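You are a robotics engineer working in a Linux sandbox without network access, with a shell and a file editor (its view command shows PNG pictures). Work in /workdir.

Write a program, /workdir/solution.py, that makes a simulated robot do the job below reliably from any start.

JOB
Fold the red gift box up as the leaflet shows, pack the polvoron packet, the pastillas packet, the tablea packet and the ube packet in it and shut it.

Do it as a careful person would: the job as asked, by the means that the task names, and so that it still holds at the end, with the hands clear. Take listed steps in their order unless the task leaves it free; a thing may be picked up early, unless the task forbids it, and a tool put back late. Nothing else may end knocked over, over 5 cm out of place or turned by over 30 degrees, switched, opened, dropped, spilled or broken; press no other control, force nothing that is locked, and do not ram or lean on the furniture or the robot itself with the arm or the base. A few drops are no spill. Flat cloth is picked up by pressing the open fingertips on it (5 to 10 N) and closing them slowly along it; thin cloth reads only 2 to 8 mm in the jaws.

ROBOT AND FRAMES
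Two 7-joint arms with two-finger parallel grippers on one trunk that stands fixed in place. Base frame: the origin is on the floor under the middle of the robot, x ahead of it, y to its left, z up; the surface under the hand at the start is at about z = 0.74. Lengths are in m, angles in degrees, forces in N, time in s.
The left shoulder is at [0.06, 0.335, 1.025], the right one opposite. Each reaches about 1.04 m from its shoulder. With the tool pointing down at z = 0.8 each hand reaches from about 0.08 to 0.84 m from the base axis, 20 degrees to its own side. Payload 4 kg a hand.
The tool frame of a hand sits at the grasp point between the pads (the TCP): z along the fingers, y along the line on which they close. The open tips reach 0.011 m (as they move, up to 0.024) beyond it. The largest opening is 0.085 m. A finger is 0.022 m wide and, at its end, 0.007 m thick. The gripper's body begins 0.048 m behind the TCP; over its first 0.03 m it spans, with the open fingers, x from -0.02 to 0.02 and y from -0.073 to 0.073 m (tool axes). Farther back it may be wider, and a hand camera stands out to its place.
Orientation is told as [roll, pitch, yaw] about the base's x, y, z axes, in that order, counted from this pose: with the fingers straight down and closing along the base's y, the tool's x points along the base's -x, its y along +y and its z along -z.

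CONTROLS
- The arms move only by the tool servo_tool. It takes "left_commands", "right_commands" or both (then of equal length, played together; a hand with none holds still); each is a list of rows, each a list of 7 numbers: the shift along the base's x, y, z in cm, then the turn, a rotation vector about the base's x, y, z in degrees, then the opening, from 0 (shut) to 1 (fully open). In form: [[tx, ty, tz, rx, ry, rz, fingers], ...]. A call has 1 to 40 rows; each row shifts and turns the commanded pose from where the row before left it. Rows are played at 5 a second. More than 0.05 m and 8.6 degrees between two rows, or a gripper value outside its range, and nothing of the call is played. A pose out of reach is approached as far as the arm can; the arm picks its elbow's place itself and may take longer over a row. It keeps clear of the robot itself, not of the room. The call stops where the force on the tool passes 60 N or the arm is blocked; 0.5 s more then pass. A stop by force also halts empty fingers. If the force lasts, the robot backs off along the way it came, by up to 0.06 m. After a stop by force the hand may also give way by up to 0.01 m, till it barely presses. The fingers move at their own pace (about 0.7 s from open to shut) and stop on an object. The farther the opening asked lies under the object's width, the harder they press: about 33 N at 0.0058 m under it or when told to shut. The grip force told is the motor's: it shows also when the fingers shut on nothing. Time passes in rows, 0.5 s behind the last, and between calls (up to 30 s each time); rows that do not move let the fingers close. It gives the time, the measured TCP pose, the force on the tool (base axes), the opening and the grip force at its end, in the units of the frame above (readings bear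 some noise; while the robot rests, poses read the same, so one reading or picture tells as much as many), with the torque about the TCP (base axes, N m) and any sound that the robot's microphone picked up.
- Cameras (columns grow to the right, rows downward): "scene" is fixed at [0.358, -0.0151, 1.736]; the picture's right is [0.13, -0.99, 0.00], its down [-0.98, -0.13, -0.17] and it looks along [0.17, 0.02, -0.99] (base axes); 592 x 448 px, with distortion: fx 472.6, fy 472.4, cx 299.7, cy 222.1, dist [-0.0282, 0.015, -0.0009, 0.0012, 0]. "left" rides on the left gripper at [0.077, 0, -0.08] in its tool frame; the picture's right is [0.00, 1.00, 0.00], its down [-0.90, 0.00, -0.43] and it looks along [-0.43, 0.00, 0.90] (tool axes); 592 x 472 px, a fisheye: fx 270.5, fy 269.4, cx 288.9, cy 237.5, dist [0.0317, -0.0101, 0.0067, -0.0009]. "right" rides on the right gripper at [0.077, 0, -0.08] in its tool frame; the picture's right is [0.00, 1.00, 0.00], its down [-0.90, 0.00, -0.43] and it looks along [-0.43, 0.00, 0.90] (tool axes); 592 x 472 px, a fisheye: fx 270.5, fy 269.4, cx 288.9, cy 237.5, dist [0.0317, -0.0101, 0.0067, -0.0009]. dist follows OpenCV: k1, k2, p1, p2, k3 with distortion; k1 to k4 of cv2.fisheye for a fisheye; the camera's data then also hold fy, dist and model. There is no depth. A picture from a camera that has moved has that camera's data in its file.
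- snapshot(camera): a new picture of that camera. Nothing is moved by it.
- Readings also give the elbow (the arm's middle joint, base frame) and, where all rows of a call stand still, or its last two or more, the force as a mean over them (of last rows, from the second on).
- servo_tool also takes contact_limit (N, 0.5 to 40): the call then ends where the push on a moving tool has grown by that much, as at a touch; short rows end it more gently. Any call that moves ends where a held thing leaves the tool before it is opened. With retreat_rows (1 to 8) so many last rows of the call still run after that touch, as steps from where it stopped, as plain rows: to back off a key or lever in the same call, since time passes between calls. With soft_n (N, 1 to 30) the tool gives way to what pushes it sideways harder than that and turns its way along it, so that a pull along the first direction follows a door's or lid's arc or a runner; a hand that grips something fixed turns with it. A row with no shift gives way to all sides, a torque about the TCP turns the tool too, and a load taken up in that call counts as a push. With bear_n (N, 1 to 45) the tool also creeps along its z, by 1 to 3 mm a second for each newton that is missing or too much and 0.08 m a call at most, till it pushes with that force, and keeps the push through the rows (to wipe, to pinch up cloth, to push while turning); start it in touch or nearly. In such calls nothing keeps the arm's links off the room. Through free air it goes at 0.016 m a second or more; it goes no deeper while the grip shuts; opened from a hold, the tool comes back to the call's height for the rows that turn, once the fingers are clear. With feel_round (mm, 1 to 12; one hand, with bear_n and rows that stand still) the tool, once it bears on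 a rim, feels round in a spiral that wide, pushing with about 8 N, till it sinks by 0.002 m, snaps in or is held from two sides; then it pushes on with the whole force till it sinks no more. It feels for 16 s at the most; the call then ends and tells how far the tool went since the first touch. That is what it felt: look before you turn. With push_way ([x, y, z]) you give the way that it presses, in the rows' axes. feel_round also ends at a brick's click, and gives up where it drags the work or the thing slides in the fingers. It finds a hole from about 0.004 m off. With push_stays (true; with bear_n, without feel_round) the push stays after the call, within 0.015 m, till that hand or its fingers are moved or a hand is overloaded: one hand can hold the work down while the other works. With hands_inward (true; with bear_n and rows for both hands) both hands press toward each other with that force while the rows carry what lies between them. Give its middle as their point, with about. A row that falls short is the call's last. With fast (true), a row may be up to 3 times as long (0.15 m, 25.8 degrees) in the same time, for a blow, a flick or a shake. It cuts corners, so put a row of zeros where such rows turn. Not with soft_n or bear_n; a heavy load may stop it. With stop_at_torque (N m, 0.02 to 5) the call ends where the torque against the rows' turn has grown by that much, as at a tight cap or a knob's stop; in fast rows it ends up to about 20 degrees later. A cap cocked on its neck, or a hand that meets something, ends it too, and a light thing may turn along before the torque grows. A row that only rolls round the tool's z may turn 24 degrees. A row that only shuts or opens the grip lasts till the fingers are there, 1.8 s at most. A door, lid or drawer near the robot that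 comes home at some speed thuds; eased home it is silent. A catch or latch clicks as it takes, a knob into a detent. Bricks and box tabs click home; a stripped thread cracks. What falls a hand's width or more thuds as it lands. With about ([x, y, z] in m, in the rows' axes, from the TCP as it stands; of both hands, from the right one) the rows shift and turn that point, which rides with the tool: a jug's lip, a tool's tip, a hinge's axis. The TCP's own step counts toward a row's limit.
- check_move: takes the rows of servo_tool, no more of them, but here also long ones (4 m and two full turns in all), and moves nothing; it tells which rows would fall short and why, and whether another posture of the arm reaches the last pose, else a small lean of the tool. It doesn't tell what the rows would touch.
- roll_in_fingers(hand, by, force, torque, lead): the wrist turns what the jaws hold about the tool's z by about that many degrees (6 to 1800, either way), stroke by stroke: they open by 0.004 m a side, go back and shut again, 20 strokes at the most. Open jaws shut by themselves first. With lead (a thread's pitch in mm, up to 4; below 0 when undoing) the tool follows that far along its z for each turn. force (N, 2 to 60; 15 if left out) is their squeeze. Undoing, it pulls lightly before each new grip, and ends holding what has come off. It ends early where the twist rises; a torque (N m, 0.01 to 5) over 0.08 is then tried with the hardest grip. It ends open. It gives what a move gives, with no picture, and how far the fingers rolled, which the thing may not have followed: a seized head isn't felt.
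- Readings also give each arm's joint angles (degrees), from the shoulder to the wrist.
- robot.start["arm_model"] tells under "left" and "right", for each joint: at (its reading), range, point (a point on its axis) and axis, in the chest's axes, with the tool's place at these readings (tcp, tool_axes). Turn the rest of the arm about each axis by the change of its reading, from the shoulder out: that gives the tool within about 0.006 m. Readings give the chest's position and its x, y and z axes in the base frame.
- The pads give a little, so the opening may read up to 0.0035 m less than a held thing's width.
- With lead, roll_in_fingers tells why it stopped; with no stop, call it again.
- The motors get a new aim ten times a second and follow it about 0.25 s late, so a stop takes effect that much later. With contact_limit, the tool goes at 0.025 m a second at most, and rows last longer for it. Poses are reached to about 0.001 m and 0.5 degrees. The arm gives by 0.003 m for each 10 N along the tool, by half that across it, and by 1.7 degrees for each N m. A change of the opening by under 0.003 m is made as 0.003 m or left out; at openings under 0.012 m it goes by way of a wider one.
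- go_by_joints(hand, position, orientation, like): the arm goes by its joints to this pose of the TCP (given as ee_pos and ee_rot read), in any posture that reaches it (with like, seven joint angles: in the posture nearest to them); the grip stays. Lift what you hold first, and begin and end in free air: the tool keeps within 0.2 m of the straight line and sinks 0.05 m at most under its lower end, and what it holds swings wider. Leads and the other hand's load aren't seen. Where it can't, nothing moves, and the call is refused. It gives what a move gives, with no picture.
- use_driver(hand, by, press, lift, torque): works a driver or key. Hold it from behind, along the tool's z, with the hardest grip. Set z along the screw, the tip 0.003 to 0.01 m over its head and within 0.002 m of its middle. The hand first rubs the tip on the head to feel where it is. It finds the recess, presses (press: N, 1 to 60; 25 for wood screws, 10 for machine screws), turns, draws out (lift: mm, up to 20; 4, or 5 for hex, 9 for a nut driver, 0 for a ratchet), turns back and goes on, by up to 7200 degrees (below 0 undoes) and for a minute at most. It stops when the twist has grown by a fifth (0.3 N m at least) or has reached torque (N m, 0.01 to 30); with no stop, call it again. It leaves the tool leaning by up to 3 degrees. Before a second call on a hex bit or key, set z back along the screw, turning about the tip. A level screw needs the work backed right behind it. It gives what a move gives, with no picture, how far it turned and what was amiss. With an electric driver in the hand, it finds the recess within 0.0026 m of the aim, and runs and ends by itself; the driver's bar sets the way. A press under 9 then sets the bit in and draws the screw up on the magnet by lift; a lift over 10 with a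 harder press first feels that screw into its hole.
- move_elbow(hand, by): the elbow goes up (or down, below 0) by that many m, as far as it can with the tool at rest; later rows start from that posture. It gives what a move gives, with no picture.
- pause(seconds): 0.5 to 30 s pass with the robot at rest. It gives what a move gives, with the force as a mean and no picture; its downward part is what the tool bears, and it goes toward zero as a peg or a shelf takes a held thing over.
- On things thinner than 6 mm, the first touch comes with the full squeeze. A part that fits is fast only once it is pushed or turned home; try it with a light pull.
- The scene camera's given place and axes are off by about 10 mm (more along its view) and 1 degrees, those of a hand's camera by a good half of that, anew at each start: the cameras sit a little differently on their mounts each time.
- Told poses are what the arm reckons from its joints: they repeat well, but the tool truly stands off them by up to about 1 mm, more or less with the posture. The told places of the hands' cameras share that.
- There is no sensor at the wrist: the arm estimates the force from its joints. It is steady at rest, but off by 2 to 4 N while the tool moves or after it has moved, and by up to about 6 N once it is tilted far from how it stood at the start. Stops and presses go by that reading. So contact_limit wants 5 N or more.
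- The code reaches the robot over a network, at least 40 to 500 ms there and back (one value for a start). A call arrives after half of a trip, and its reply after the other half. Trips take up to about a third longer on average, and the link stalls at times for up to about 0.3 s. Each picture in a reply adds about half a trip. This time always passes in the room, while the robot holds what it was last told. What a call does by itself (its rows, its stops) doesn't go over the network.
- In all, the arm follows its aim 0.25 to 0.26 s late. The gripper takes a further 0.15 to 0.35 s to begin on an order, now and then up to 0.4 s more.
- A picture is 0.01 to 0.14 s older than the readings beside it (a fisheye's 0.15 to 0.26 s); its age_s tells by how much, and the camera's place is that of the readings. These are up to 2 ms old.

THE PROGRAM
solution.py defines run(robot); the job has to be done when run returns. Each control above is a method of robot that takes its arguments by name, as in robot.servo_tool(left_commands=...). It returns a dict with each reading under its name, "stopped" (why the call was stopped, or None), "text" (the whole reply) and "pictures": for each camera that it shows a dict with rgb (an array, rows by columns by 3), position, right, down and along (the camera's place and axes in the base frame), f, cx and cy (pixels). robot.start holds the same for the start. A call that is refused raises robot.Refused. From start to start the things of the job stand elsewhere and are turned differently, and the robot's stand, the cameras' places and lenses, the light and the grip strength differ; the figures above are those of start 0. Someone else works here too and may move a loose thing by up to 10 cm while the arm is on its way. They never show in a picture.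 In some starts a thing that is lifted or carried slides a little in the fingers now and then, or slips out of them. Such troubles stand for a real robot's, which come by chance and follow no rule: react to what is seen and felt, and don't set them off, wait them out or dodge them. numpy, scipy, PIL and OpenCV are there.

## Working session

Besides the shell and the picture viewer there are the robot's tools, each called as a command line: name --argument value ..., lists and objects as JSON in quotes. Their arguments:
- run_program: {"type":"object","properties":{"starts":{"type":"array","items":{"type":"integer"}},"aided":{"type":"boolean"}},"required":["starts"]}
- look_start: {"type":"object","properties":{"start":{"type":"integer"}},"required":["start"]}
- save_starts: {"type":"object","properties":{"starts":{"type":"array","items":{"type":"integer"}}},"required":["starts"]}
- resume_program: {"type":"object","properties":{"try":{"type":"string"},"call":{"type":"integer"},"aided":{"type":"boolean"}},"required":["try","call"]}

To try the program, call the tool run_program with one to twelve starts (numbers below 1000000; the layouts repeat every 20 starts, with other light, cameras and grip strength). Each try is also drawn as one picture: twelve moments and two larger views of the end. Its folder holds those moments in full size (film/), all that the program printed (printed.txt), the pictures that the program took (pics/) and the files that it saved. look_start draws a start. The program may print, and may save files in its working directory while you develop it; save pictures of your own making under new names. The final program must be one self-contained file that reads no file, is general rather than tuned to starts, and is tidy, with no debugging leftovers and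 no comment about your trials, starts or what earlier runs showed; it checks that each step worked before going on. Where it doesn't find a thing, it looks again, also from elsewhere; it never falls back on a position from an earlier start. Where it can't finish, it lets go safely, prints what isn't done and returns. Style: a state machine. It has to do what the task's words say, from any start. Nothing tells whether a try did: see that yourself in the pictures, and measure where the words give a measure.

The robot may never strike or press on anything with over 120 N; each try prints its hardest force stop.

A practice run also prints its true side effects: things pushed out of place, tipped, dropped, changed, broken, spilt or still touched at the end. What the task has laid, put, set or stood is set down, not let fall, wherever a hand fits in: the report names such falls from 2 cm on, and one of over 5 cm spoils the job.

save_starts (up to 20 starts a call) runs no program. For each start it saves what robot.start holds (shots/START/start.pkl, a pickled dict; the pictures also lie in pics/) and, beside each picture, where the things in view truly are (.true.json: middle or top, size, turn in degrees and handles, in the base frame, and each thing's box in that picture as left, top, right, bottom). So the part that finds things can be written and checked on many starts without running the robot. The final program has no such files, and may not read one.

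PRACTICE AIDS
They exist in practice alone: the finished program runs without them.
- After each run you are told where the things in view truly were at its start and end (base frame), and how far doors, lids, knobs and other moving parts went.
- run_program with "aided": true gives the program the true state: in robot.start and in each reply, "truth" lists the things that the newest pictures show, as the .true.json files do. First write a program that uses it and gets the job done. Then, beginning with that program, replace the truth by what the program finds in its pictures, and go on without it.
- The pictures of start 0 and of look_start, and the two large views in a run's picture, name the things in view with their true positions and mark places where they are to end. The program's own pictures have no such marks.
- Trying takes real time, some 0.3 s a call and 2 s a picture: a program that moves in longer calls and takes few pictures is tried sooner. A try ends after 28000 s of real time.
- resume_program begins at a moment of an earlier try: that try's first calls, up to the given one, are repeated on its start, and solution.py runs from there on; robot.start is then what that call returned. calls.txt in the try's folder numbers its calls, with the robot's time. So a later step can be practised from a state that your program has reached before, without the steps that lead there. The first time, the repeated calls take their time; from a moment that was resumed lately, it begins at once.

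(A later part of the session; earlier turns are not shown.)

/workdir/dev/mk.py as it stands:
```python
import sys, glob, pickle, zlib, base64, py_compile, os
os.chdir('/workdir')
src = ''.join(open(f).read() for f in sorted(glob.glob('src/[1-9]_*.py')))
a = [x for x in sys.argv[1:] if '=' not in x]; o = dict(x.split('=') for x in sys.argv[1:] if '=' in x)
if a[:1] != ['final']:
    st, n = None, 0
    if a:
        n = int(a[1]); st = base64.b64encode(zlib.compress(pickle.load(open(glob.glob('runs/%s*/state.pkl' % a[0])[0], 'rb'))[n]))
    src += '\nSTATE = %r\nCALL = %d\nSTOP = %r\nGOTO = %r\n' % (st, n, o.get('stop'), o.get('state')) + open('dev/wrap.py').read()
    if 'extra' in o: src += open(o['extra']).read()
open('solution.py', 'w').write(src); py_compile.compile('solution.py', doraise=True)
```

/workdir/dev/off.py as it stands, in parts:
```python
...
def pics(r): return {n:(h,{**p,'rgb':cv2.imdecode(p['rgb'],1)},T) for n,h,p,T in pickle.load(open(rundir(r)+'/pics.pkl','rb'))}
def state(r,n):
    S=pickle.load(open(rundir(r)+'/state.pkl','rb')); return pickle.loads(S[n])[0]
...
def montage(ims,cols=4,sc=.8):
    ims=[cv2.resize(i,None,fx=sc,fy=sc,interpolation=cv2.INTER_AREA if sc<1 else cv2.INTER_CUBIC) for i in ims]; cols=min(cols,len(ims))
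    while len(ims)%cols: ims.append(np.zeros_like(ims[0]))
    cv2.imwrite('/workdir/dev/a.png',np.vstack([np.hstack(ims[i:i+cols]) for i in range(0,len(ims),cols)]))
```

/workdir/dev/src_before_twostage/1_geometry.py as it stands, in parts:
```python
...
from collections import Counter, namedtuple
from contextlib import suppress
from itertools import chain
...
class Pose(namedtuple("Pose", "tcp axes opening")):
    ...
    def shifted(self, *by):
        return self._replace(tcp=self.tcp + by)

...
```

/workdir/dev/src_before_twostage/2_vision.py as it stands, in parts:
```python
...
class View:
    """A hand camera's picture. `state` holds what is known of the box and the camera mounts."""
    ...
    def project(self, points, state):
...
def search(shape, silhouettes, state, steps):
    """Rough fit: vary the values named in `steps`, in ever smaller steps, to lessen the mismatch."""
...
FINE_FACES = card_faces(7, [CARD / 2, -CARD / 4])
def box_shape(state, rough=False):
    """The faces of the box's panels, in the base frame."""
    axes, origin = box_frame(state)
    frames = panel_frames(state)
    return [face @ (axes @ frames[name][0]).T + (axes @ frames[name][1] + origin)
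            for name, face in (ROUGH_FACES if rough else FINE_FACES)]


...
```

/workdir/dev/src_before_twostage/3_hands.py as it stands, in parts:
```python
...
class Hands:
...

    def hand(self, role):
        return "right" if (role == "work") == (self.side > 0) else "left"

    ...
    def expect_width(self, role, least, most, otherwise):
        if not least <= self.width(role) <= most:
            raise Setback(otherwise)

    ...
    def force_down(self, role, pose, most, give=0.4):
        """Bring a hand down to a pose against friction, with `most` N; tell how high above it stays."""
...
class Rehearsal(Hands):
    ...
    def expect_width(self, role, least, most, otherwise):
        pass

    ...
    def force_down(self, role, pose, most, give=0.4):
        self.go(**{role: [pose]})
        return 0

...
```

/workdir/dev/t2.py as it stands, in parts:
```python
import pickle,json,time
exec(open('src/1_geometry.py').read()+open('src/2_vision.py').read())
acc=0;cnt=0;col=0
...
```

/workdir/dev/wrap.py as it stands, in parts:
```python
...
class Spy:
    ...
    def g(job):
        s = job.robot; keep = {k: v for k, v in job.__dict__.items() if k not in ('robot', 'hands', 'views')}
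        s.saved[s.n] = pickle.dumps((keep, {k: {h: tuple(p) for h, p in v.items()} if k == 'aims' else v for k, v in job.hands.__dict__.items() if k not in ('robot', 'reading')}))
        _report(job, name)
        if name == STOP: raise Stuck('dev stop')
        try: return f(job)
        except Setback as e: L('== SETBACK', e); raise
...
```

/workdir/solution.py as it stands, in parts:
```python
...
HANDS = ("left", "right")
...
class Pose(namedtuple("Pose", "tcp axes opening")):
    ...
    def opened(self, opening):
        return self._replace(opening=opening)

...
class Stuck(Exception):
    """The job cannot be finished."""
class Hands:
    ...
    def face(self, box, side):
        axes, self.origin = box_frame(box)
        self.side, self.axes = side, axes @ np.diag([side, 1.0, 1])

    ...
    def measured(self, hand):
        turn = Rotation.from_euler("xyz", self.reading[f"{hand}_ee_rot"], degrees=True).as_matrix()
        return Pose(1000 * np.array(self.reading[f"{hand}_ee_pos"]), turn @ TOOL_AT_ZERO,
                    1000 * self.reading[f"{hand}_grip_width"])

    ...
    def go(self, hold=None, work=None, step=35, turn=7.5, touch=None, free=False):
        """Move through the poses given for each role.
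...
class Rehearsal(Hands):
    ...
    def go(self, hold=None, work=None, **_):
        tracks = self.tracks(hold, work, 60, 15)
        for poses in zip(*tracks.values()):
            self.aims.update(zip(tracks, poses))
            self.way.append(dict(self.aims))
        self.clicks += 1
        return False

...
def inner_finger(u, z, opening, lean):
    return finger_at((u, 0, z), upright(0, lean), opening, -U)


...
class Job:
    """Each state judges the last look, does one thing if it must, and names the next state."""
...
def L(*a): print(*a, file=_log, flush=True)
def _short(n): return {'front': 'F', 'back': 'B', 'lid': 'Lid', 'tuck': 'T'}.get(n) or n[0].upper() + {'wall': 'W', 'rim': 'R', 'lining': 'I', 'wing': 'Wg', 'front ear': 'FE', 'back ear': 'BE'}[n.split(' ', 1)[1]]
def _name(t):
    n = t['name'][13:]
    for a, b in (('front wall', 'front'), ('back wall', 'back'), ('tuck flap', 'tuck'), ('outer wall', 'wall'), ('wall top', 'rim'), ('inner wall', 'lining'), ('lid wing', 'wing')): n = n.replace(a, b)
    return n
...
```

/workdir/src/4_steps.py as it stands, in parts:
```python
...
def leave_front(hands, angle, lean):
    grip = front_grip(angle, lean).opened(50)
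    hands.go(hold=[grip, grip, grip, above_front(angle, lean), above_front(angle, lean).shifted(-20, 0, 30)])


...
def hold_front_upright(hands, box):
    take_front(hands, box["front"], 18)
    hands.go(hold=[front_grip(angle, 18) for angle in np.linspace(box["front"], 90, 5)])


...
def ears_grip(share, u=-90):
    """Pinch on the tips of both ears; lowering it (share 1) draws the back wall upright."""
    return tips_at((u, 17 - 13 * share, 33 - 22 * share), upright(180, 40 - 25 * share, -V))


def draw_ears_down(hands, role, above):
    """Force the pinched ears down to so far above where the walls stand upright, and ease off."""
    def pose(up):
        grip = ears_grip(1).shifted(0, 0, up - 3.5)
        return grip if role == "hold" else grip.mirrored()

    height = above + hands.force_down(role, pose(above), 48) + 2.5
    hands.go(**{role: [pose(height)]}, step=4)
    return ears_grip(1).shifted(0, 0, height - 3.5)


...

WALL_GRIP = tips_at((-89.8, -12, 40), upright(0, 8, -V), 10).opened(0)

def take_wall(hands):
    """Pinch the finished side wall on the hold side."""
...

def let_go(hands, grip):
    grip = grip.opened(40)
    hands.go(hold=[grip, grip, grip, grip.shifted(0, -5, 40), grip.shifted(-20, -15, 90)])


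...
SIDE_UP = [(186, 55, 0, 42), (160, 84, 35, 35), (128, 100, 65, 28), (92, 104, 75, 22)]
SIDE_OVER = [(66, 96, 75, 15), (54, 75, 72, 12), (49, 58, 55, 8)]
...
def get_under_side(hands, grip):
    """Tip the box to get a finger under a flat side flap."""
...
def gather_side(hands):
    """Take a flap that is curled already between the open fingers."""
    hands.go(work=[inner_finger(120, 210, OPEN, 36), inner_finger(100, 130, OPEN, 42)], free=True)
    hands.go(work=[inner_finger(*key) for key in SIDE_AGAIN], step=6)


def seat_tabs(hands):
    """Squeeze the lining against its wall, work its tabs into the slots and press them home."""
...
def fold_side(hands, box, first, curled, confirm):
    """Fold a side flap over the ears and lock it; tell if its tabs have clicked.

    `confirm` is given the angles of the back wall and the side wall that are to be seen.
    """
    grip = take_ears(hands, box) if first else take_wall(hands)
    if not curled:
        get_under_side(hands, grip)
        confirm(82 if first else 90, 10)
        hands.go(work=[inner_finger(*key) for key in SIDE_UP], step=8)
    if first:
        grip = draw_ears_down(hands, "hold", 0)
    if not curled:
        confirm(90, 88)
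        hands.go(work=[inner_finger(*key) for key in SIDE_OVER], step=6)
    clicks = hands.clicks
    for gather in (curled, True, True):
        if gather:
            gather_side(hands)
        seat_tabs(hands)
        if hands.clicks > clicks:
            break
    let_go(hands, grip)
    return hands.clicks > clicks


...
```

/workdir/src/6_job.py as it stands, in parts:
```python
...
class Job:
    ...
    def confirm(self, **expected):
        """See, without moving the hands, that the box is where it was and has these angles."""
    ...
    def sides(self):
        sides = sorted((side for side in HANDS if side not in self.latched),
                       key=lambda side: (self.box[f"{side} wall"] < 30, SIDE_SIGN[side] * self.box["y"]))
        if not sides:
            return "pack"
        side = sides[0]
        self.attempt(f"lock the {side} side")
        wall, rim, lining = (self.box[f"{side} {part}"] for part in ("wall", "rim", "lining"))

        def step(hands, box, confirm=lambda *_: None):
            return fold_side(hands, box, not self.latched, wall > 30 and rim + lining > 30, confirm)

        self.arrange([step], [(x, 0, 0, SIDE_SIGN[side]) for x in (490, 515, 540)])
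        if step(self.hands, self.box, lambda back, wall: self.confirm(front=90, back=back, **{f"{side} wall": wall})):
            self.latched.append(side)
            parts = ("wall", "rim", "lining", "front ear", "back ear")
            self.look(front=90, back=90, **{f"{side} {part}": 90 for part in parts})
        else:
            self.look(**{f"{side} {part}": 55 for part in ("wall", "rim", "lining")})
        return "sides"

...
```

```bash
cd /workdir && cat runs/079_start40/log.txt | grep -v "left the tool" | sed -E 's/ j[-0-9,]+//g' | head -105 | cut -c1-170
```

```text
== 125 sides (489 -0 0.6)  F 63 B 63 Lid -19 LFE 93 LBE 84 LWg -4 RFE 86 RBE 79
126 check every row is in reach
127 check every row is in reach
128 take_front:725  R(-40 -94 101) F(-1 2 0) w50 box(1 0 0) F 62 LBE 82 LFE 83 RBE 79 RFE 83 
129 take_front:726  R(-39 -82 45) F(-1 2 1) w50 box(1 0 0) B 61 
130 take_front:727  R(-39 -82 46) F(-2 2 1) w3 box(1 0 0)  
131 hold_front_upright:810  R(-39 -59 52) F(-0 1 1) w3 box(1 0 0) F 90 
132 take_ears:845  L(94 1 111) F(1 -1 1) w40 g0 box(1 0 0) B 64 
133 take_ears:846  L(94 1 51) F(1 -2 2) w40 g0 box(1 0 0)  
134 take_ears:847  L(91 1 51) F(1 -2 1) w3 g39 box(0 0 0) LBE 89 LFE 89 
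135 take_ears:849  L(89 2 47) F(3 1 21) w3 g38 box(0 0 0) B 75 LBE 91 LFE 91 
136 force_down:612  L(90 2 47) F(2 3 8) w3 g38 box(0 -1 0)  
137 force_down:612  L(89 2 46) F(4 -0 20) w3 g38 box(0 -1 0)  
138 force_down:612  L(89 0 44) F(4 -3 26) w3 g39 box(0 -1 0) B 79 
139 force_down:612  L(88 -0 41) F(4 -5 30) w3 g39 box(0 -1 0) B 81 
140 draw_ears_down:833  L(91 -2 43) F(2 0 1) w3 box(1 -2 0)  
141 leave_front:733  R(-59 -59 137) F(-2 2 -1) w50 box(0 -4 0)  
142 get_under_side:889  L(-98 -2 47) F(-2 -0 1) w3 box(-2 -4 0) tilt10 LI 2 LR 3 LW 6 
143 get_under_side:890  R(264 -0 126) F(1 1 -0) w0 box(-2 -3 0) tilt10  
144 get_under_side:891  R(222 -0 42) F(4 2 1) w0 box(-2 -3 0) tilt10  
145 get_under_side:892  L(-90 -2 43) F(-1 -0 1) w3 box(-0 -3 0) tilt1 LW 1 RI 7 RR 8 RW 14 
walls 85 83 18 d2.1 y0.2 0.034
148 fold_side:928  R(136 0 102) F(4 2 -2) w75 box(-1 -4 -1) RBE 89 RFE 90 RI 6 RR 6 RW 89 
149 force_down:612  L(-88 -2 42) F(-3 -4 21) w3 g39 box(-0 -3 -1)  
150 force_down:612  L(-87 -2 39) F(-5 -10 37) w4 g39 box(-0 -3 -1) LBE 93 LFE 93 
151 force_down:612  L(-87 -3 37) F(-6 -12 41) w4 g40 box(-0 -3 -1)  
152 force_down:612  L(-87 -3 33) F(-6 -12 40) w4 g39 box(-0 -3 -1)  
153 force_down:612  L(-87 -3 31) F(-6 -12 44) w4 g39 box(-0 -3 -1)  
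154 draw_ears_down:833  L(-90 -2 33) F(-2 -1 1) w3 box(-1 -3 -1) tilt1 LBE 91 LFE 91 RW 90 
walls 88 92 86 d3.3 y-0.6 0.036
157 fold_side:933  R(81 -0 76) F(2 1 4) w57 box(-0 -2 -1) RI 32 RR 68 
158 seat_tabs:903  R(81 -0 31) F(3 2 4) w29 box(-1 -2 0) B 91 RI 90 RR 73 
159 seat_tabs:907  R(83 -0 32) F(3 1 -0) w22 box(-1 -2 0) RI 96 
160 seat_tabs:907  R(84 -0 33) F(2 1 -2) w19 box(-1 -2 0) RI 99 
161 seat_tabs:907  R(87 0 33) F(0 1 -1) w16 box(-0 -1 0) RI 102 RR 71 
162 seat_tabs:907  R(88 0 33) F(3 1 -0) w11 box(-1 -1 0) RI 109 RR 69 
163 seat_tabs:907  R(90 -0 32) F(1 1 0) w9 box(-0 -2 0) RI 111 
164 seat_tabs:910  R(90 -0 32) F(2 1 -4) w9 box(-0 -2 -1) tilt1 LR 1 RI 109 RR 71 
165 seat_tabs:912  R(88 0 114) F(2 -0 -3) w0 box(1 0 0) LBE 89 LFE 89 RBE 88 RFE 88 RI 64 RR 40 RW 51 
166 seat_tabs:914  R(89 -1 96) F(-0 0 0) w0 box(-0 -1 0) RI 70 RR 44 
167 seat_tabs:915  R(89 -0 89) F(4 -3 21) w0 box(-0 0 0) RI 75 RR 46 RW 49 
168 seat_tabs:916  R(100 -10 151) F(2 -0 -1) w0 box(-0 -1 0) RI 64 RR 40 
169 gather_side:897  R(141 -1 107) F(3 1 0) w85 box(-0 -1 0)  
170 gather_side:898  R(82 0 74) F(1 0 -2) w56 box(-0 -1 0) RI 72 RR 45 RW 76 
171 seat_tabs:903  R(80 -0 31) F(2 1 1) w30 box(-0 -2 0) RBE 90 RFE 90 RI 98 RR 62 RW 90 
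172 seat_tabs:907  R(83 -0 32) F(1 2 -1) w23 box(-0 -2 0) RI 105 
173 seat_tabs:907  R(85 -0 33) F(2 1 -3) w19 box(-0 -1 0) RI 108 
174 seat_tabs:907  R(87 0 33) F(3 1 -3) w14 box(-1 -1 0) RI 111 RR 64 
175 seat_tabs:907  R(88 0 33) F(2 1 -3) w11 box(-0 -1 0) RI 114 
176 seat_tabs:907  R(90 0 33) F(1 2 -2) w9 box(-0 -2 0) RI 115 
177 seat_tabs:910  R(90 -0 33) F(2 3 -6) w9 box(-0 -2 -1) tilt1 RI 111 RR 69 
178 seat_tabs:912  R(88 0 114) F(3 2 -1) w0 box(1 0 0) RBE 88 RFE 88 RI 68 RR 40 RW 52 
179 seat_tabs:914  R(89 -0 96) F(2 1 -1) w0 box(-0 0 0) RI 72 RR 42 
180 seat_tabs:915  R(89 0 89) F(5 -2 20) w0 box(-0 0 0) RI 76 RR 44 RW 49 
181 seat_tabs:916  R(100 -10 151) F(1 2 -1) w0 box(-0 -1 0) RI 68 RR 40 
182 gather_side:897  R(141 -0 107) F(3 1 -0) w85 box(-0 -1 0)  
183 gather_side:898  R(83 -0 74) F(2 0 -0) w55 box(-0 -1 0) RI 74 RR 43 RW 76 
184 seat_tabs:903  R(80 -1 31) F(2 1 2) w30 box(-0 -2 0) RBE 90 RFE 90 RI 101 RR 60 RW 89 
185 seat_tabs:907  R(82 -1 32) F(1 2 -0) w24 box(-0 -1 0) RI 105 
186 seat_tabs:907  R(85 -0 33) F(0 1 -1) w18 box(-1 -1 0) RI 110 
187 seat_tabs:907  R(87 -1 33) F(0 1 -1) w15 box(-0 -2 0) RI 113 
188 seat_tabs:907  R(89 -1 34) F(1 0 -1) w11 box(-0 -1 0) RI 115 RR 63 
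189 seat_tabs:907  R(90 -1 33) F(-0 -0 -1) w9 box(-0 -1 0)  
190 seat_tabs:910  R(90 -1 33) F(2 1 -2) w9 box(-0 -2 0) tilt1 RI 108 RR 72 
191 seat_tabs:912  R(89 -1 114) F(1 1 -3) w0 box(-0 -1 0)  
192 seat_tabs:914  R(89 -0 96) F(1 -1 -1) w0 box(-0 -2 0)  
193 seat_tabs:915  R(87 0 89) F(4 -3 17) w0 box(-1 -1 0) RI 68 RR 91 
194 seat_tabs:916  R(99 -10 151) F(1 2 -0) w0 box(-0 -1 0) RR 46 
195 let_go:870  L(-110 -17 124) F(-2 0 -0) w40 box(-0 -1 0) LBE 82 LFE 83 RBE 79 RFE 84 RI 67 RW 51 
196 unwind:580  L(-110 -19 310) F(-2 0 -1) w40 box(-0 -1 1) B 74 F 64 Lid -17 
197 unwind:586  L(-226 -20 310) F(-1 0 2) w40 box(-0 -1 1)  
198 go_to:1176  L(-207 -0 178) F(-2 -2 2) w85 R(207 0 179) F(2 0 -1) w85 box(-0 -1 1)  
fit wrong 0.031
== 200 sides (488 -0 0.5) err(-0.3 -0.1 -0.5) F 66/64 B 76/74 Lid -19/-17 LFE 92/83 LBE 85/82 RFE 86/84 RBE 78/79 RW 50/51 RR 55/45 RI 39/67
201 check every row is in reach
202 check every row is in reach
203 take_front:725  R(-39 -92 102) F(-2 2 1) w50 box(0 0 1)  
204 take_front:726  R(-40 -80 46) F(-1 2 -2) w50 box(0 0 1)  
205 take_front:727  R(-40 -80 47) F(-1 2 -2) w3 box(0 0 1)  
206 hold_front_upright:810  R(-40 -59 52) F(-2 1 2) w3 box(0 0 1) B 70 F 90 RFE 87 
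207 take_ears:845  L(95 2 111) F(2 0 2) w40 g0 box(0 0 1)  
208 take_ears:846  L(93 2 51) F(2 -0 2) w40 g0 box(0 0 1)  
209 take_ears:847  L(91 2 52) F(2 -1 2) w3 g38 box(0 0 1) LBE 89 LFE 89 
210 take_ears:849  L(89 3 48) F(4 -0 22) w3 g39 box(0 0 1) B 79 LBE 91 LFE 91 
211 force_down:612  L(89 2 48) F(2 2 11) w3 g39 box(0 -1 -0)  
212 force_down:612  L(89 2 47) F(4 -2 24) w3 g39 box(0 -1 -0)  
213 force_down:612  L(89 1 44) F(4 -4 30) w3 g39 box(0 -1 -0) B 84 RBE 81 RW 49 
214 force_down:612  L(88 0 42) F(5 -6 35) w3 g39 box(-1 -1 -0) B 86 F 91 RBE 83 
215 draw_ears_down:833  L(90 -2 44) F(3 2 0) w3 box(0 -2 1) tilt1  
216 leave_front:733  R(-60 -58 137) F(-2 1 -2) w50 box(-1 -4 -0)  
217 force_down:612  L(-88 -2 42) F(-4 -4 20) w3 g39 box(1 -4 -0)  
218 force_down:612  L(-87 -3 40) F(-6 -9 39) w3 g39 box(1 -4 -0) B 87 LFE 92 RFE 88 
219 force_down:612  L(-87 -3 38) F(-7 -10 43) w3 g39 box(1 -4 -0) B 89 
220 force_down:612  L(-87 -3 35) F(-7 -12 44) w3 g39 box(1 -3 -0) B 92 LBE 92 
221 force_down:612  L(-87 -3 35) F(-8 -12 47) w3 g39 box(1 -3 -0)  
222 draw_ears_down:833  L(-89 -2 38) F(0 -0 0) w3 box(-0 -3 -0) tilt1 LBE 91 
223 gather_side:897  R(142 0 107) F(2 1 2) w83 box(-0 -3 -0) tilt1 LFE 90 RBE 88 
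224 gather_side:898  R(81 0 74) F(-1 3 -0) w55 box(1 -3 -0) tilt1 RI 73 RR 42 RW 80 
225 seat_tabs:903  R(80 -0 31) F(2 -0 2) w30 box(-0 -3 -0) RBE 90 RFE 90 RI 95 RR 66 RW 90 
226 seat_tabs:907  R(83 0 32) F(4 0 -0) w24 box(-1 -3 -0) RI 99 
227 seat_tabs:907  R(85 -0 34) F(1 1 -1) w20 box(-0 -3 -0) RI 101 RR 68 
229 seat_tabs:907  L(-90 -2 38) F(-0 1 1) w3 R(86 -0 33) F(-0 2 0) w16 box(-1 -3 -0) RI 105 
230 seat_tabs:907  R(89 0 33) F(-0 3 -1) w10 box(-1 -3 -0) RI 110 
231 seat_tabs:907  R(90 0 33) F(-2 3 -1) w9 box(-0 -3 -0) RR 70 
232 seat_tabs:910  R(90 0 33) F(2 3 -2) w10 box(-0 -3 -0) tilt1 RI 102 RR 78 
```

```bash
cd /workdir && python3 - <<'P'
exec(open('dev/off.py').read())
P=pics('079')
ims=[]
for n in (146,147,155,156):
    h,p,T=P[n]; ims.append(np.ascontiguousarray(p['rgb'][:,:,::-1])); print(n,h,{k[13:]:v['now'] for k,v in T.items() if 'now' in v and ('back' in k or 'front' in k)})
montage(ims,2,1.1)
P
```

```text
146 left {'left back ear': 90.1, 'left front ear': 90.1, 'right front ear': 83.2, 'right back ear': 78.7, 'front wall': 90.8, 'back wall': 81.3}
147 right {'left back ear': 90.1, 'left front ear': 90.1, 'right front ear': 83.2, 'right back ear': 78.7, 'front wall': 90.8, 'back wall': 81.3}
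155 left {'left back ear': 90.7, 'left front ear': 90.8, 'right front ear': 89.7, 'right back ear': 89.7, 'front wall': 90.8, 'back wall': 81.3}
156 right {'left back ear': 90.7, 'left front ear': 90.8, 'right front ear': 89.7, 'right back ear': 89.7, 'front wall': 90.8, 'back wall': 81.3}
```

View /workdir/dev/a.png

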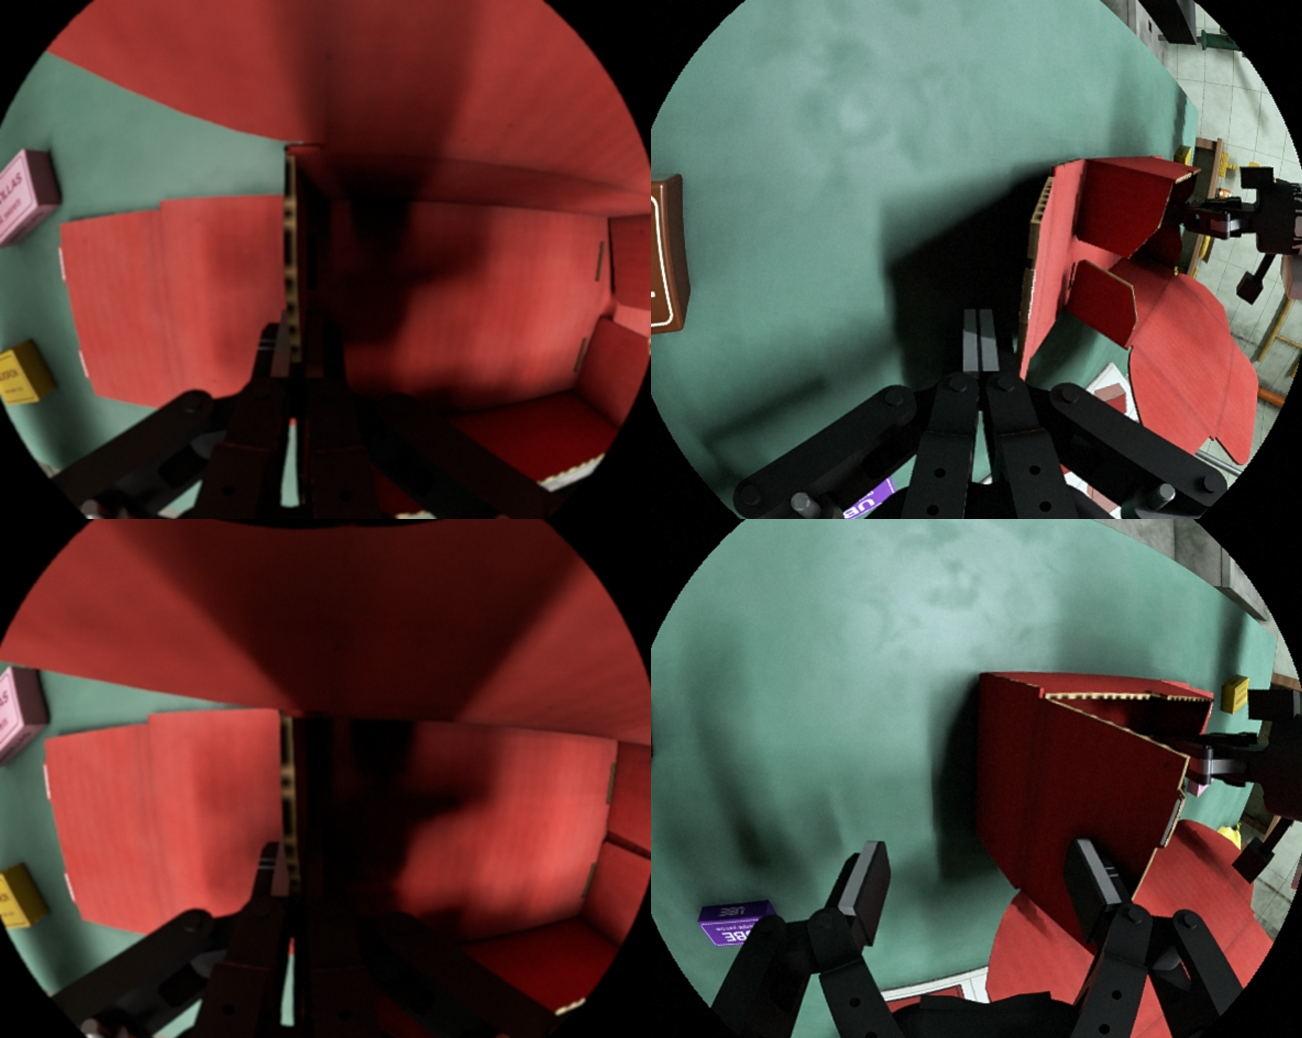

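```bash
cd /workdir && python3 - <<'P'
exec(open('dev/off.py').read())
P=pics('079'); b=state('079',125)['box']
ims=[]
for B in (81,91):
  for n in (155,156):
    h,p,T=P[n]; v=View(h,p); t=T['red gift box']
    st={**b,'x':t['centre'][0]*1000,'y':t['centre'][1]*1000,'front':90.8,'back':B,'right wall':90,'right rim':6,'right lining':6,'lid':-17}
    for e in ('left front ear','left back ear','right front ear','right back ear'): st[e]=90
    im=np.ascontiguousarray(p['rgb'][:,:,::-1]).copy()
    for (name,_),f in zip(FINE_FACES,box_shape(st)):
        if name in ('back','lid','right back ear','left back ear','right wing','left wing'):
            for q in v.project(f,st): cv2.circle(im,tuple(int(x) for x in np.round(q)),1,(255,255,0),-1)
    ims.append(im)
montage(ims,2,1.0)
P
grep -v "left the tool" runs/079_start40/log.txt | sed -E 's/ j[-0-9,]+//g' | sed -n 106,150p | cut -c1-150
```

```text
233 seat_tabs:912  R(89 -0 114) F(2 -0 -1) w0 box(-0 -3 -0) RR 77 
234 seat_tabs:914  R(89 0 96) F(2 0 0) w0 box(-0 -3 -0)  
235 seat_tabs:915  R(87 0 90) F(1 -3 21) w0 box(-1 -3 -0) RI 95 RR 85 heard: click, click
236 seat_tabs:916  R(99 -10 151) F(2 1 -1) w0 box(-0 -3 -0)  
237 let_go:870  L(-110 -17 128) F(-1 -2 0) w40 box(-0 -3 -0) LBE 82 LFE 83 
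238 unwind:580  L(-110 -18 310) F(-2 0 0) w40 box(-0 -3 0)  
239 unwind:586  L(-225 -20 309) F(-2 0 2) w40 box(-0 -3 0)  
240 go_to:1176  L(-207 -1 179) F(-2 -1 2) w85 R(207 0 179) F(1 2 0) w85 box(-0 -3 0)  
fit wrong 0.031
== 242 sides (486 -1 0.6) err(1.4 -1.3 0.6) Lid -14/-17 LFE 92/83 LBE 86/82 RR 90/84
243 check every row is in reach
244 check every row is in reach
245 take_wall:861  R(-90 -22 114) F(-2 0 -0) w40 box(1 -1 -1)  
246 take_wall:862  R(-90 -16 65) F(-0 2 -0) w40 box(1 -1 -1)  
247 take_wall:863  R(-90 -16 65) F(-1 3 0) w10 box(0 -2 0)  
248 get_under_side:889  R(-103 -16 68) F(-2 2 0) w10 box(-2 -2 0) tilt11  
249 get_under_side:890  L(264 1 126) F(2 -1 3) w0 box(-2 -2 0) tilt11  
250 get_under_side:891  L(222 -1 43) F(2 -2 2) w0 box(-2 -2 0) tilt11  
251 get_under_side:892  R(-90 -16 65) F(-2 1 -0) w10 box(0 -2 0) tilt1 LI 8 LR 8 LW 14 
walls 87 90 24 d1.6 y0.3 0.050
254 fold_side:928  L(136 -0 103) F(3 -1 1) w75 box(0 -2 0) LBE 90 LI 6 LR 6 LW 89 
walls 90 86 88 d1.3 y-0.3 0.052
257 fold_side:933  L(82 -0 74) F(2 -1 0) w55 box(0 -2 0) LFE 90 LI 8 LR 92 
258 seat_tabs:903  L(80 -1 32) F(3 -1 -0) w29 box(-1 -2 0) LI 63 LR 98 RI 97 RR 84 
259 seat_tabs:907  L(82 -1 33) F(3 0 0) w24 box(0 -2 0) LI 85 LR 80 
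261 seat_tabs:907  L(85 -0 34) F(2 -1 -0) w20 R(-90 -16 65) F(-3 1 -0) w10 box(0 -2 0)  
262 seat_tabs:907  L(87 0 34) F(2 -1 -1) w16 box(0 -2 0)  
263 seat_tabs:907  L(89 0 34) F(0 -0 -1) w13 box(1 -2 0)  
264 seat_tabs:907  L(90 0 34) F(1 0 -1) w9 box(0 -2 0) LI 110 
265 seat_tabs:910  L(90 0 33) F(1 0 -1) w9 box(0 -2 0) LI 100 LR 80 heard: click, click
266 seat_tabs:912  L(89 0 114) F(1 0 -2) w0 box(0 -2 0)  
267 seat_tabs:914  L(89 -0 96) F(1 -1 0) w0 box(0 -2 0)  
268 seat_tabs:915  L(88 -0 90) F(3 -4 21) w0 box(0 -2 0) LI 90 LR 90 
269 seat_tabs:916  L(99 -10 151) F(1 -1 -1) w0 box(0 -2 0) F 90 
270 let_go:870  R(-110 -30 155) F(1 3 -3) w40 box(0 -2 0) RR 82 
271 go_to:1176  L(-207 -1 179) F(-1 -2 1) w85 R(207 0 178) F(1 2 0) w85 box(-0 -2 1)  
fit wrong 0.029
== 273 sides (485 -2 0.7) err(1.3 -0.8 -0.3) Lid -16/-17 RR 90/82 RI 90/97
== 273 pack (485 -2 0.7) err(1.3 -0.8 -0.3) Lid -16/-17 RR 90/82 RI 90/97
274 let_go:1232  R(251 -0 282) F(3 0 -0) w85 box(-0 -2 1) B 89 
275 let_go:1232  L(-252 -1 283) F(-1 -1 2) w85 box(-0 -2 1)  
== 275 end (485 -2 0.7) err(1.3 -0.8 -0.3) Lid -16/-17 RR 90/82 RI 90/97
mount [ 8.04 -4.03  8.23 -0.81 -0.44  0.17 -4.63 -3.62 -0.4  -0.45  0.38  0.21] z 739.7
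```

View /workdir/dev/a.png

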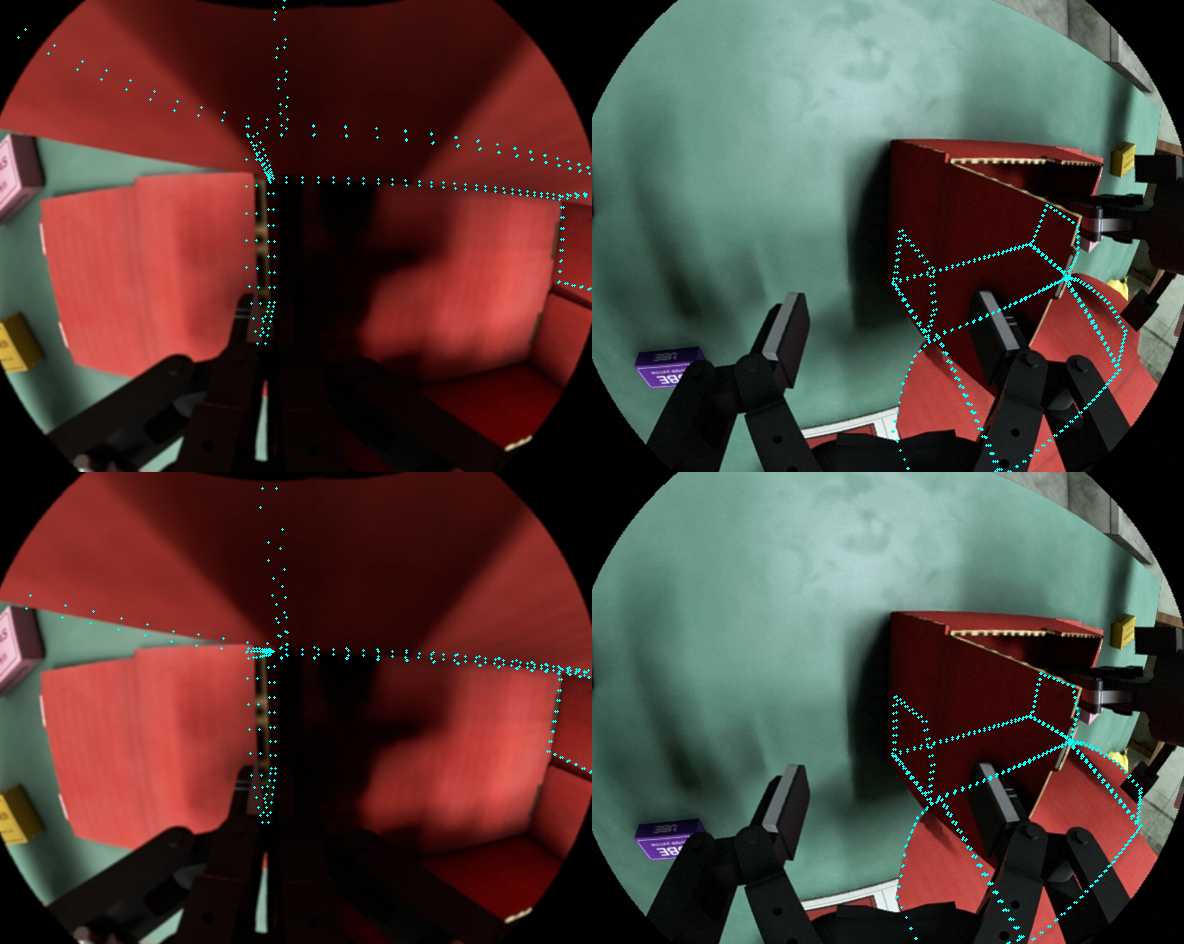

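```bash
cd /workdir && cat > dev/x.py <<'P'

def T(job, tag):
    s = job.robot; seen = {}
    for c in ('scene', 'left', 'right'):
        r = s.r.snapshot(camera=c)
        for t in r.get('truth') or []:
            if 'now' in t: seen[_short(_name(t))] = t['now']
            if t['name'] == 'red gift box': seen['tilt'] = t['tilt']; seen['z'] = t['centre'][2] * 1000
    L('T', tag, ' '.join('%s %.1f' % kv for kv in sorted(seen.items()) if kv[0] in ('F', 'B', 'RFE', 'RBE', 'RW', 'RR', 'RI', 'tilt', 'z')))
def sides(job):
    hands = job.hands; hands.face(job.box, 1); hands.aims = {h: hands.measured(h) for h in HANDS}
    hands.aims['left'] = hands.aims['left'].opened(0); hands.aims['right'] = hands.aims['right'].opened(75)
    T(job, 'start')
    for key in ((80, 101, 75, 19), (66, 96, 75, 15), (60, 85, 73, 13), (54, 75, 72, 12), (49, 58, 55, 8)):
        hands.go(work=[inner_finger(*key)], step=6); T(job, str(key))
    raise Stuck('x')
Job.sides = sides
P
python3 dev/mk.py 078_start40 125 extra=dev/x.py && sed -i 's/^CALL = .*/CALL = 154/' solution.py
```

```text
(no output)
```

resume_program --try "079_start40" --call 154 --aided true

```text
start 40: the program ran to its end; ended at 314 s after 25 calls; force stops 0; side effects: none; picture: runs/080_start40/film.png
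truly, at the start (base frame, m): red gift box middle [0.475, -0.033, 0.741], turned -65.0 degrees; polvoron packet middle [0.429, 0.309, 0.751], turned -70.0 degrees; red gift box inside top [0.478, -0.031, 0.743], turned -65.0 degrees; pastillas packet middle [0.553, 0.265, 0.75], turned -67.0 degrees; tablea packet middle [0.425, -0.326, 0.752], turned -103.0 degrees; ube packet middle [0.588, -0.296, 0.749], turned -91.0 degrees; red gift box right front ear middle [0.444, -0.176, 0.741], turned to -0.0 degrees (shut 90.0, open 0.0); red gift box right inner wall middle [0.558, -0.208, 0.741], turned to 0.0 degrees (shut 90.0, open 0.0); red gift box right wall top middle [0.543, -0.177, 0.741], turned to 0.0 degrees (shut 90.0, open 0.0); red gift box right outer wall middle [0.528, -0.146, 0.741], turned to -0.0 degrees (shut 90.0, open 0.0); red gift box left wall top middle [0.406, 0.112, 0.741], turned to 0.0 degrees (shut 90.0, open 0.0); red gift box left outer wall middle [0.421, 0.08, 0.741], turned to -0.0 degrees (shut 90.0, open 0.0); red gift box left inner wall middle [0.391, 0.143, 0.741], turned to 0.0 degrees (shut 90.0, open 0.0); red gift box left back ear middle [0.505, 0.111, 0.741], turned to 0.0 degrees (shut 90.0, open 0.0); red gift box left front ear middle [0.344, 0.034, 0.741], turned to -0.0 degrees (shut 90.0, open 0.0); red gift box left lid wing middle [0.592, 0.14, 0.741], turned to 0.0 degrees (shut 90.0, open 0.0)
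truly, at the end (base frame, m): red gift box middle [0.487, 0.0, 0.741], turned -90.0 degrees; polvoron packet middle [0.429, 0.309, 0.751], turned -70.0 degrees; red gift box inside top [0.491, 0.001, 0.743], turned -90.0 degrees; pastillas packet middle [0.553, 0.265, 0.75], turned -67.0 degrees; tablea packet middle [0.425, -0.326, 0.752], turned -103.0 degrees; ube packet middle [0.588, -0.296, 0.749], turned -91.0 degrees; red gift box right inner wall middle [0.488, -0.128, 0.828], turned to 13.0 degrees (shut 90.0, open 0.0); red gift box left front ear middle [0.438, 0.093, 0.78], turned to 83.1 degrees (shut 90.0, open 0.0); red gift box left back ear middle [0.529, 0.094, 0.778], turned to 82.0 degrees (shut 90.0, open 0.0); red gift box left lid wing middle [0.595, 0.107, 0.851], turned to -1.4 degrees (shut 90.0, open 0.0); red gift box right lid wing middle [0.597, -0.104, 0.851], turned to -1.3 degrees (shut 90.0, open 0.0); red gift box left outer wall middle [0.486, 0.125, 0.742], turned to 0.5 degrees (shut 90.0, open 0.0); red gift box right back ear middle [0.531, -0.094, 0.778], turned to 79.1 degrees (shut 90.0, open 0.0); red gift box front wall middle [0.415, 0.0, 0.77], turned to 63.9 degrees (shut 90.0, open 0.0); red gift box right front ear middle [0.439, -0.093, 0.78], turned to 83.5 degrees (shut 90.0, open 0.0); red gift box lid middle [0.595, 0.001, 0.85], turned to -17.1 degrees (shut 90.0, open 0.0)
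truly, parts that move: red gift box right front ear turns from 90 (shut) to 0 (open) degrees: -0 at the start, -0 to 90 on the way, 83.5 at the end; red gift box right inner wall turns from 90 (shut) to 0 (open) degrees: 0 at the start, 0 to 31.9 on the way, 13 at the end; red gift box right wall top turns from 90 (shut) to 0 (open) degrees: 0 at the start, -0.1 to 68.6 on the way, 34.7 at the end; red gift box right outer wall turns from 90 (shut) to 0 (open) degrees: -0 at the start, -0 to 90.4 on the way, 90 at the end; red gift box left wall top turns from 90 (shut) to 0 (open) degrees: 0 at the start, 0 to 2.6 on the way, 1.3 at the end; red gift box left outer wall turns from 90 (shut) to 0 (open) degrees: -0 at the start, -0 to 5.9 on the way, 0.5 at the end; red gift box left inner wall turns from 90 (shut) to 0 (open) degrees: 0 at the start, 0 to 2.1 on the way, 1.3 at the end; red gift box left back ear turns from 90 (shut) to 0 (open) degrees: 0 at the start, 0 to 93.3 on the way, 82 at the end
Not finished: x; stopped at the step 'sides'.
```

```bash
cd /workdir && cat runs/080*/log.txt | sed -E 's/ j[-0-9,]+//g' | cut -c1-170
```

```text
T start RBE 89.7 RFE 89.7 RI 4.3 RR 4.8 RW 90.2 tilt 1.0 z 743.0
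155 sides:1535  R(124 -0 102) F(5 1 -1) w75 box(-1 -2 -1) tilt1 LBE 91 LFE 91 RBE 90 RFE 90 RI 11 RR 13 RW 90 
T (80, 101, 75, 19) RBE 90.0 RFE 90.0 RI 11.0 RR 13.2 RW 90.4 tilt 1.0 z 743.0
156 sides:1535  R(109 0 100) F(3 2 1) w76 box(-2 -2 -1) tilt1 RI 13 RR 26 
T (66, 96, 75, 15) RBE 90.0 RFE 90.0 RI 12.7 RR 26.1 RW 90.4 tilt 1.0 z 743.0
157 sides:1535  R(102 -0 91) F(3 1 3) w73 box(-2 -3 -1) tilt1 RR 46 
T (60, 85, 73, 13) RBE 90.0 RFE 90.0 RI 12.5 RR 46.5 RW 90.4 tilt 1.0 z 743.0
158 sides:1535  R(95 -0 84) F(3 -0 3) w74 box(-2 -2 -1) tilt1 RR 61 
T (54, 75, 72, 12) RBE 90.0 RFE 90.0 RI 12.7 RR 61.1 RW 90.4 tilt 1.0 z 743.0
159 sides:1535  R(81 0 76) F(2 1 4) w56 box(-0 -2 0) RI 32 RR 68 
T (49, 58, 55, 8) RBE 89.6 RFE 89.6 RI 31.9 RR 68.6 RW 90.0 tilt 0.0 z 742.0
160 let_go:1232  R(91 0 192) F(0 2 -1) w82 box(-1 -2 -1) B 92 F 91 RI 13 
161 let_go:1232  L(-91 -21 151) F(-1 0 -1) w28 box(-0 -2 -1) F 64 LBE 82 LFE 83 RBE 79 RFE 84 RR 35 
== 161 end (489 -0 0.6) err(1.9 -0.3 0.6) F 63/64 B 63/92 Lid -19 LFE 93/83 LBE 84/82 LWg -4/-1 RFE 86/84 RBE 79/79 RW 1/90 RR 0/35 RI -0/13
mount [ 8.04 -4.03  8.23 -0.81 -0.44  0.17 -4.63 -3.62 -0.4  -0.45  0.38  0.21] z 739.7
```

```bash
cd /workdir && python3 - <<'P'
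import glob,re
for d in sorted(glob.glob('runs/066*')+glob.glob('runs/076*')+glob.glob('runs/078*')):
    L=open(d+'/log.txt').read().split('\n'); out=[]; B0=None; cur=None
    for l in L:
        m=re.match(r'== \d+ sides.* B (\d+)/(\d+)',l)
        if m: B0=m.groups()
        if 'hold_front_upright' in l and B0 and cur is None: pass
        if re.match(r'\d+ (take_ears|force_down)',l):
            z=int(re.search(r'[LR]\(\S+ \S+ (\S+)\)',l)[1]); b=re.search(r' B (\d+)',l); g=re.search(r' g(\d+)',l)
            if b and z<50 and int(b[1])<91:
                if not out or out[-1][0]!=B0: out.append([B0,g[1]])
                out[-1].append('%d:%s=%d'%(z,b[1],z+int(b[1])))
    print(d[-7:],' | '.join('B0 %s/%s g%s %s'%(*o[0],o[1],' '.join(o[2:])) for o in out))
P
```

```text
start20 B0 65/63 g26 45:80=125 43:83=126
start21 B0 64/63 g26 43:80=123 42:82=124
start22 B0 62/61 g22 45:78=123 43:80=123
start23 B0 62/62 g40 47:76=123 45:78=123 41:83=124 38:86=124 35:89=124
start24 B0 67/64 g32 45:79=124 43:82=125 37:88=125
start25 B0 61/61 g18 42:82=124 40:84=124
start26 B0 67/65 g36 47:79=126 44:81=125 38:88=126
start27 B0 65/63 g34 45:78=123 43:80=123 36:87=123
start28 B0 66/64 g32 46:80=126 44:82=126 39:87=126
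start29 B0 61/62 g26 45:77=122 35:87=122
start30 B0 61/61 g36 45:76=121 43:78=121 38:84=122 34:88=122
start31 B0 64/63 g32 44:79=123 41:83=124 35:89=124
start32 B0 61/63 g17 41:82=123 39:85=124
start33 B0 66/64 g34 46:78=124 44:81=125 38:87=125
start34 B0 64/64 g22 44:80=124
start35 B0 64/63 g35 45:79=124 42:82=124 35:90=125
start36 B0 66/65 g18 44:82=126 42:84=126
start37 B0 64/64 g34 46:76=122 44:79=123 38:86=124 34:90=124
start38 B0 65/64 g38 47:77=124 45:79=124 41:83=124 37:87=124
start39 B0 65/63 g26 45:80=125 43:82=125
start40 B0 63/61 g39 48:77=125 46:78=124 42:83=125 39:86=125 36:89=125 | B0 75/74 g38 48:80=128 47:82=129 43:86=129 40:89=129 48:78=126 46:80=126 41:86=127 38:88=126 | B0 74/74 g39 47:79=126 46:81=127 42:85=127 40:87=127 38:89=127
start41 B0 62/61 g38 47:76=123 42:80=122 37:85=122
start42 B0 61/62 g36 46:76=122 41:83=124 35:89=124
start43 B0 61/62 g21 41:82=123 39:85=124
start44 B0 65/63 g21 46:81=127 45:82=127
start45 B0 63/62 g28 46:79=125 36:88=124
start46 B0 65/62 g20 42:81=123 40:84=124 34:90=124
start47 B0 65/66 g20 42:83=125 40:85=125
start48 B0 67/64 g18 44:80=124 41:83=124
start49 B0 64/64 g31 46:79=125 44:81=125 37:88=125 | B0 76/75 g31 46:82=128 44:85=129
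start50 B0 63/65 g21 46:79=125 43:82=125
start51 B0 67/65 g32 45:79=124 42:83=125 35:90=125
```

```bash
cd /workdir && python3 - <<'P'
s=open('src/4_steps.py').read()
old=s[s.index("def draw_ears_down(hands, role, above):"):s.index("WALL_GRIP =")]
new='''def draw_ears_down(hands, box, angle):
    """Force the pinched ears down till the back wall stands at an angle, and ease off."""
    low = ears_grip(1).shifted(0, 0, 89.5 - angle + 0.27 * (box["back"] - 64))
    low = low.shifted(0, 0, hands.force_down("hold", low, 48) + 2.5)
    hands.go(hold=[low], step=4)
    return low


def take_ears(hands, box):
    """Hold the front and back walls by their ears on the hold side.

    The back wall is left leaning a little: upright, its other ear would pin the side flap
    to the table, and its top edge could catch the flap's rim.
    """
    with hands.swapped():
        hold_front_upright(hands, box)
    wide, grip = ears_grip(0, -94).opened(40), ears_grip(0, -91)
    hands.go(hold=[wide.shifted(-20, 0, 90), wide.shifted(0, 0, 60)], step=25, free=True)
    hands.go(hold=[wide], step=20)
    hands.go(hold=[grip.opened(12), grip, grip, grip])
    hands.expect_width("hold", 1.5, 9, "the pair of ears is not in the fingers")
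    hands.go(hold=[ears_grip(share) for share in (0.25, 0.5, 0.75, 1)], step=4)
    grip = draw_ears_down(hands, box, 86)
    with hands.swapped():
        leave_front(hands, 90, 18)
    return grip


'''
s=s.replace(old,new)
old=s[s.index("    grip = take_ears(hands, box) if first else take_wall(hands)"):s.index("    clicks = hands.clicks\n")]
new='''    grip = take_ears(hands, box) if first else take_wall(hands)
    if not curled:
        get_under_side(hands, grip)
        confirm(10)
        hands.go(work=[inner_finger(*key) for key in SIDE_UP], step=8)
        confirm(88)
        hands.go(work=[inner_finger(*key) for key in SIDE_OVER], step=6)
    else:
        gather_side(hands)
    if first:
        grip = draw_ears_down(hands, box, 91)
'''
s=s.replace(old,new)
old=s[s.index("    clicks = hands.clicks\n"):s.index("    let_go(hands, grip)\n    return hands.clicks")]
new='''    clicks = hands.clicks
    seat_tabs(hands)
    for _ in range(2):
        if hands.clicks == clicks:
            gather_side(hands)
            seat_tabs(hands)
'''
s=s.replace(old,new)
s=s.replace("    `confirm` is given the angles of the back wall and the side wall that are to be seen.\n","    `confirm` is given the angle at which the side wall is to be seen on the way.\n")
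open('src/4_steps.py','w').write(s)
s=open('src/6_job.py').read()
s=s.replace('''lambda back, wall: self.confirm(front=90, back=back, **{f"{side} wall": wall})''','''lambda angle: self.confirm(front=90, back=88, **{f"{side} wall": angle})''').replace("confirm=lambda *_: None","confirm=lambda angle: None")
open('src/6_job.py','w').write(s)
s=open('src/3_hands.py').read()
s=s.replace('''    def hand(self, role):''','''    @contextmanager
    def swapped(self):
        """Mirror the frame for a while, so that the hands change roles."""
        side, axes = self.side, self.axes
        self.side, self.axes = -side, axes * (-1, 1, 1)
        yield
        self.side, self.axes = side, axes

    def hand(self, role):''')
open('src/3_hands.py','w').write(s)
s=open('src/1_geometry.py').read()
s=s.replace("from contextlib import suppress","from contextlib import contextmanager, suppress")
open('src/1_geometry.py','w').write(s)
P
python3 dev/mk.py 078_start40 125 stop=pack
```

```text
(no output)
```

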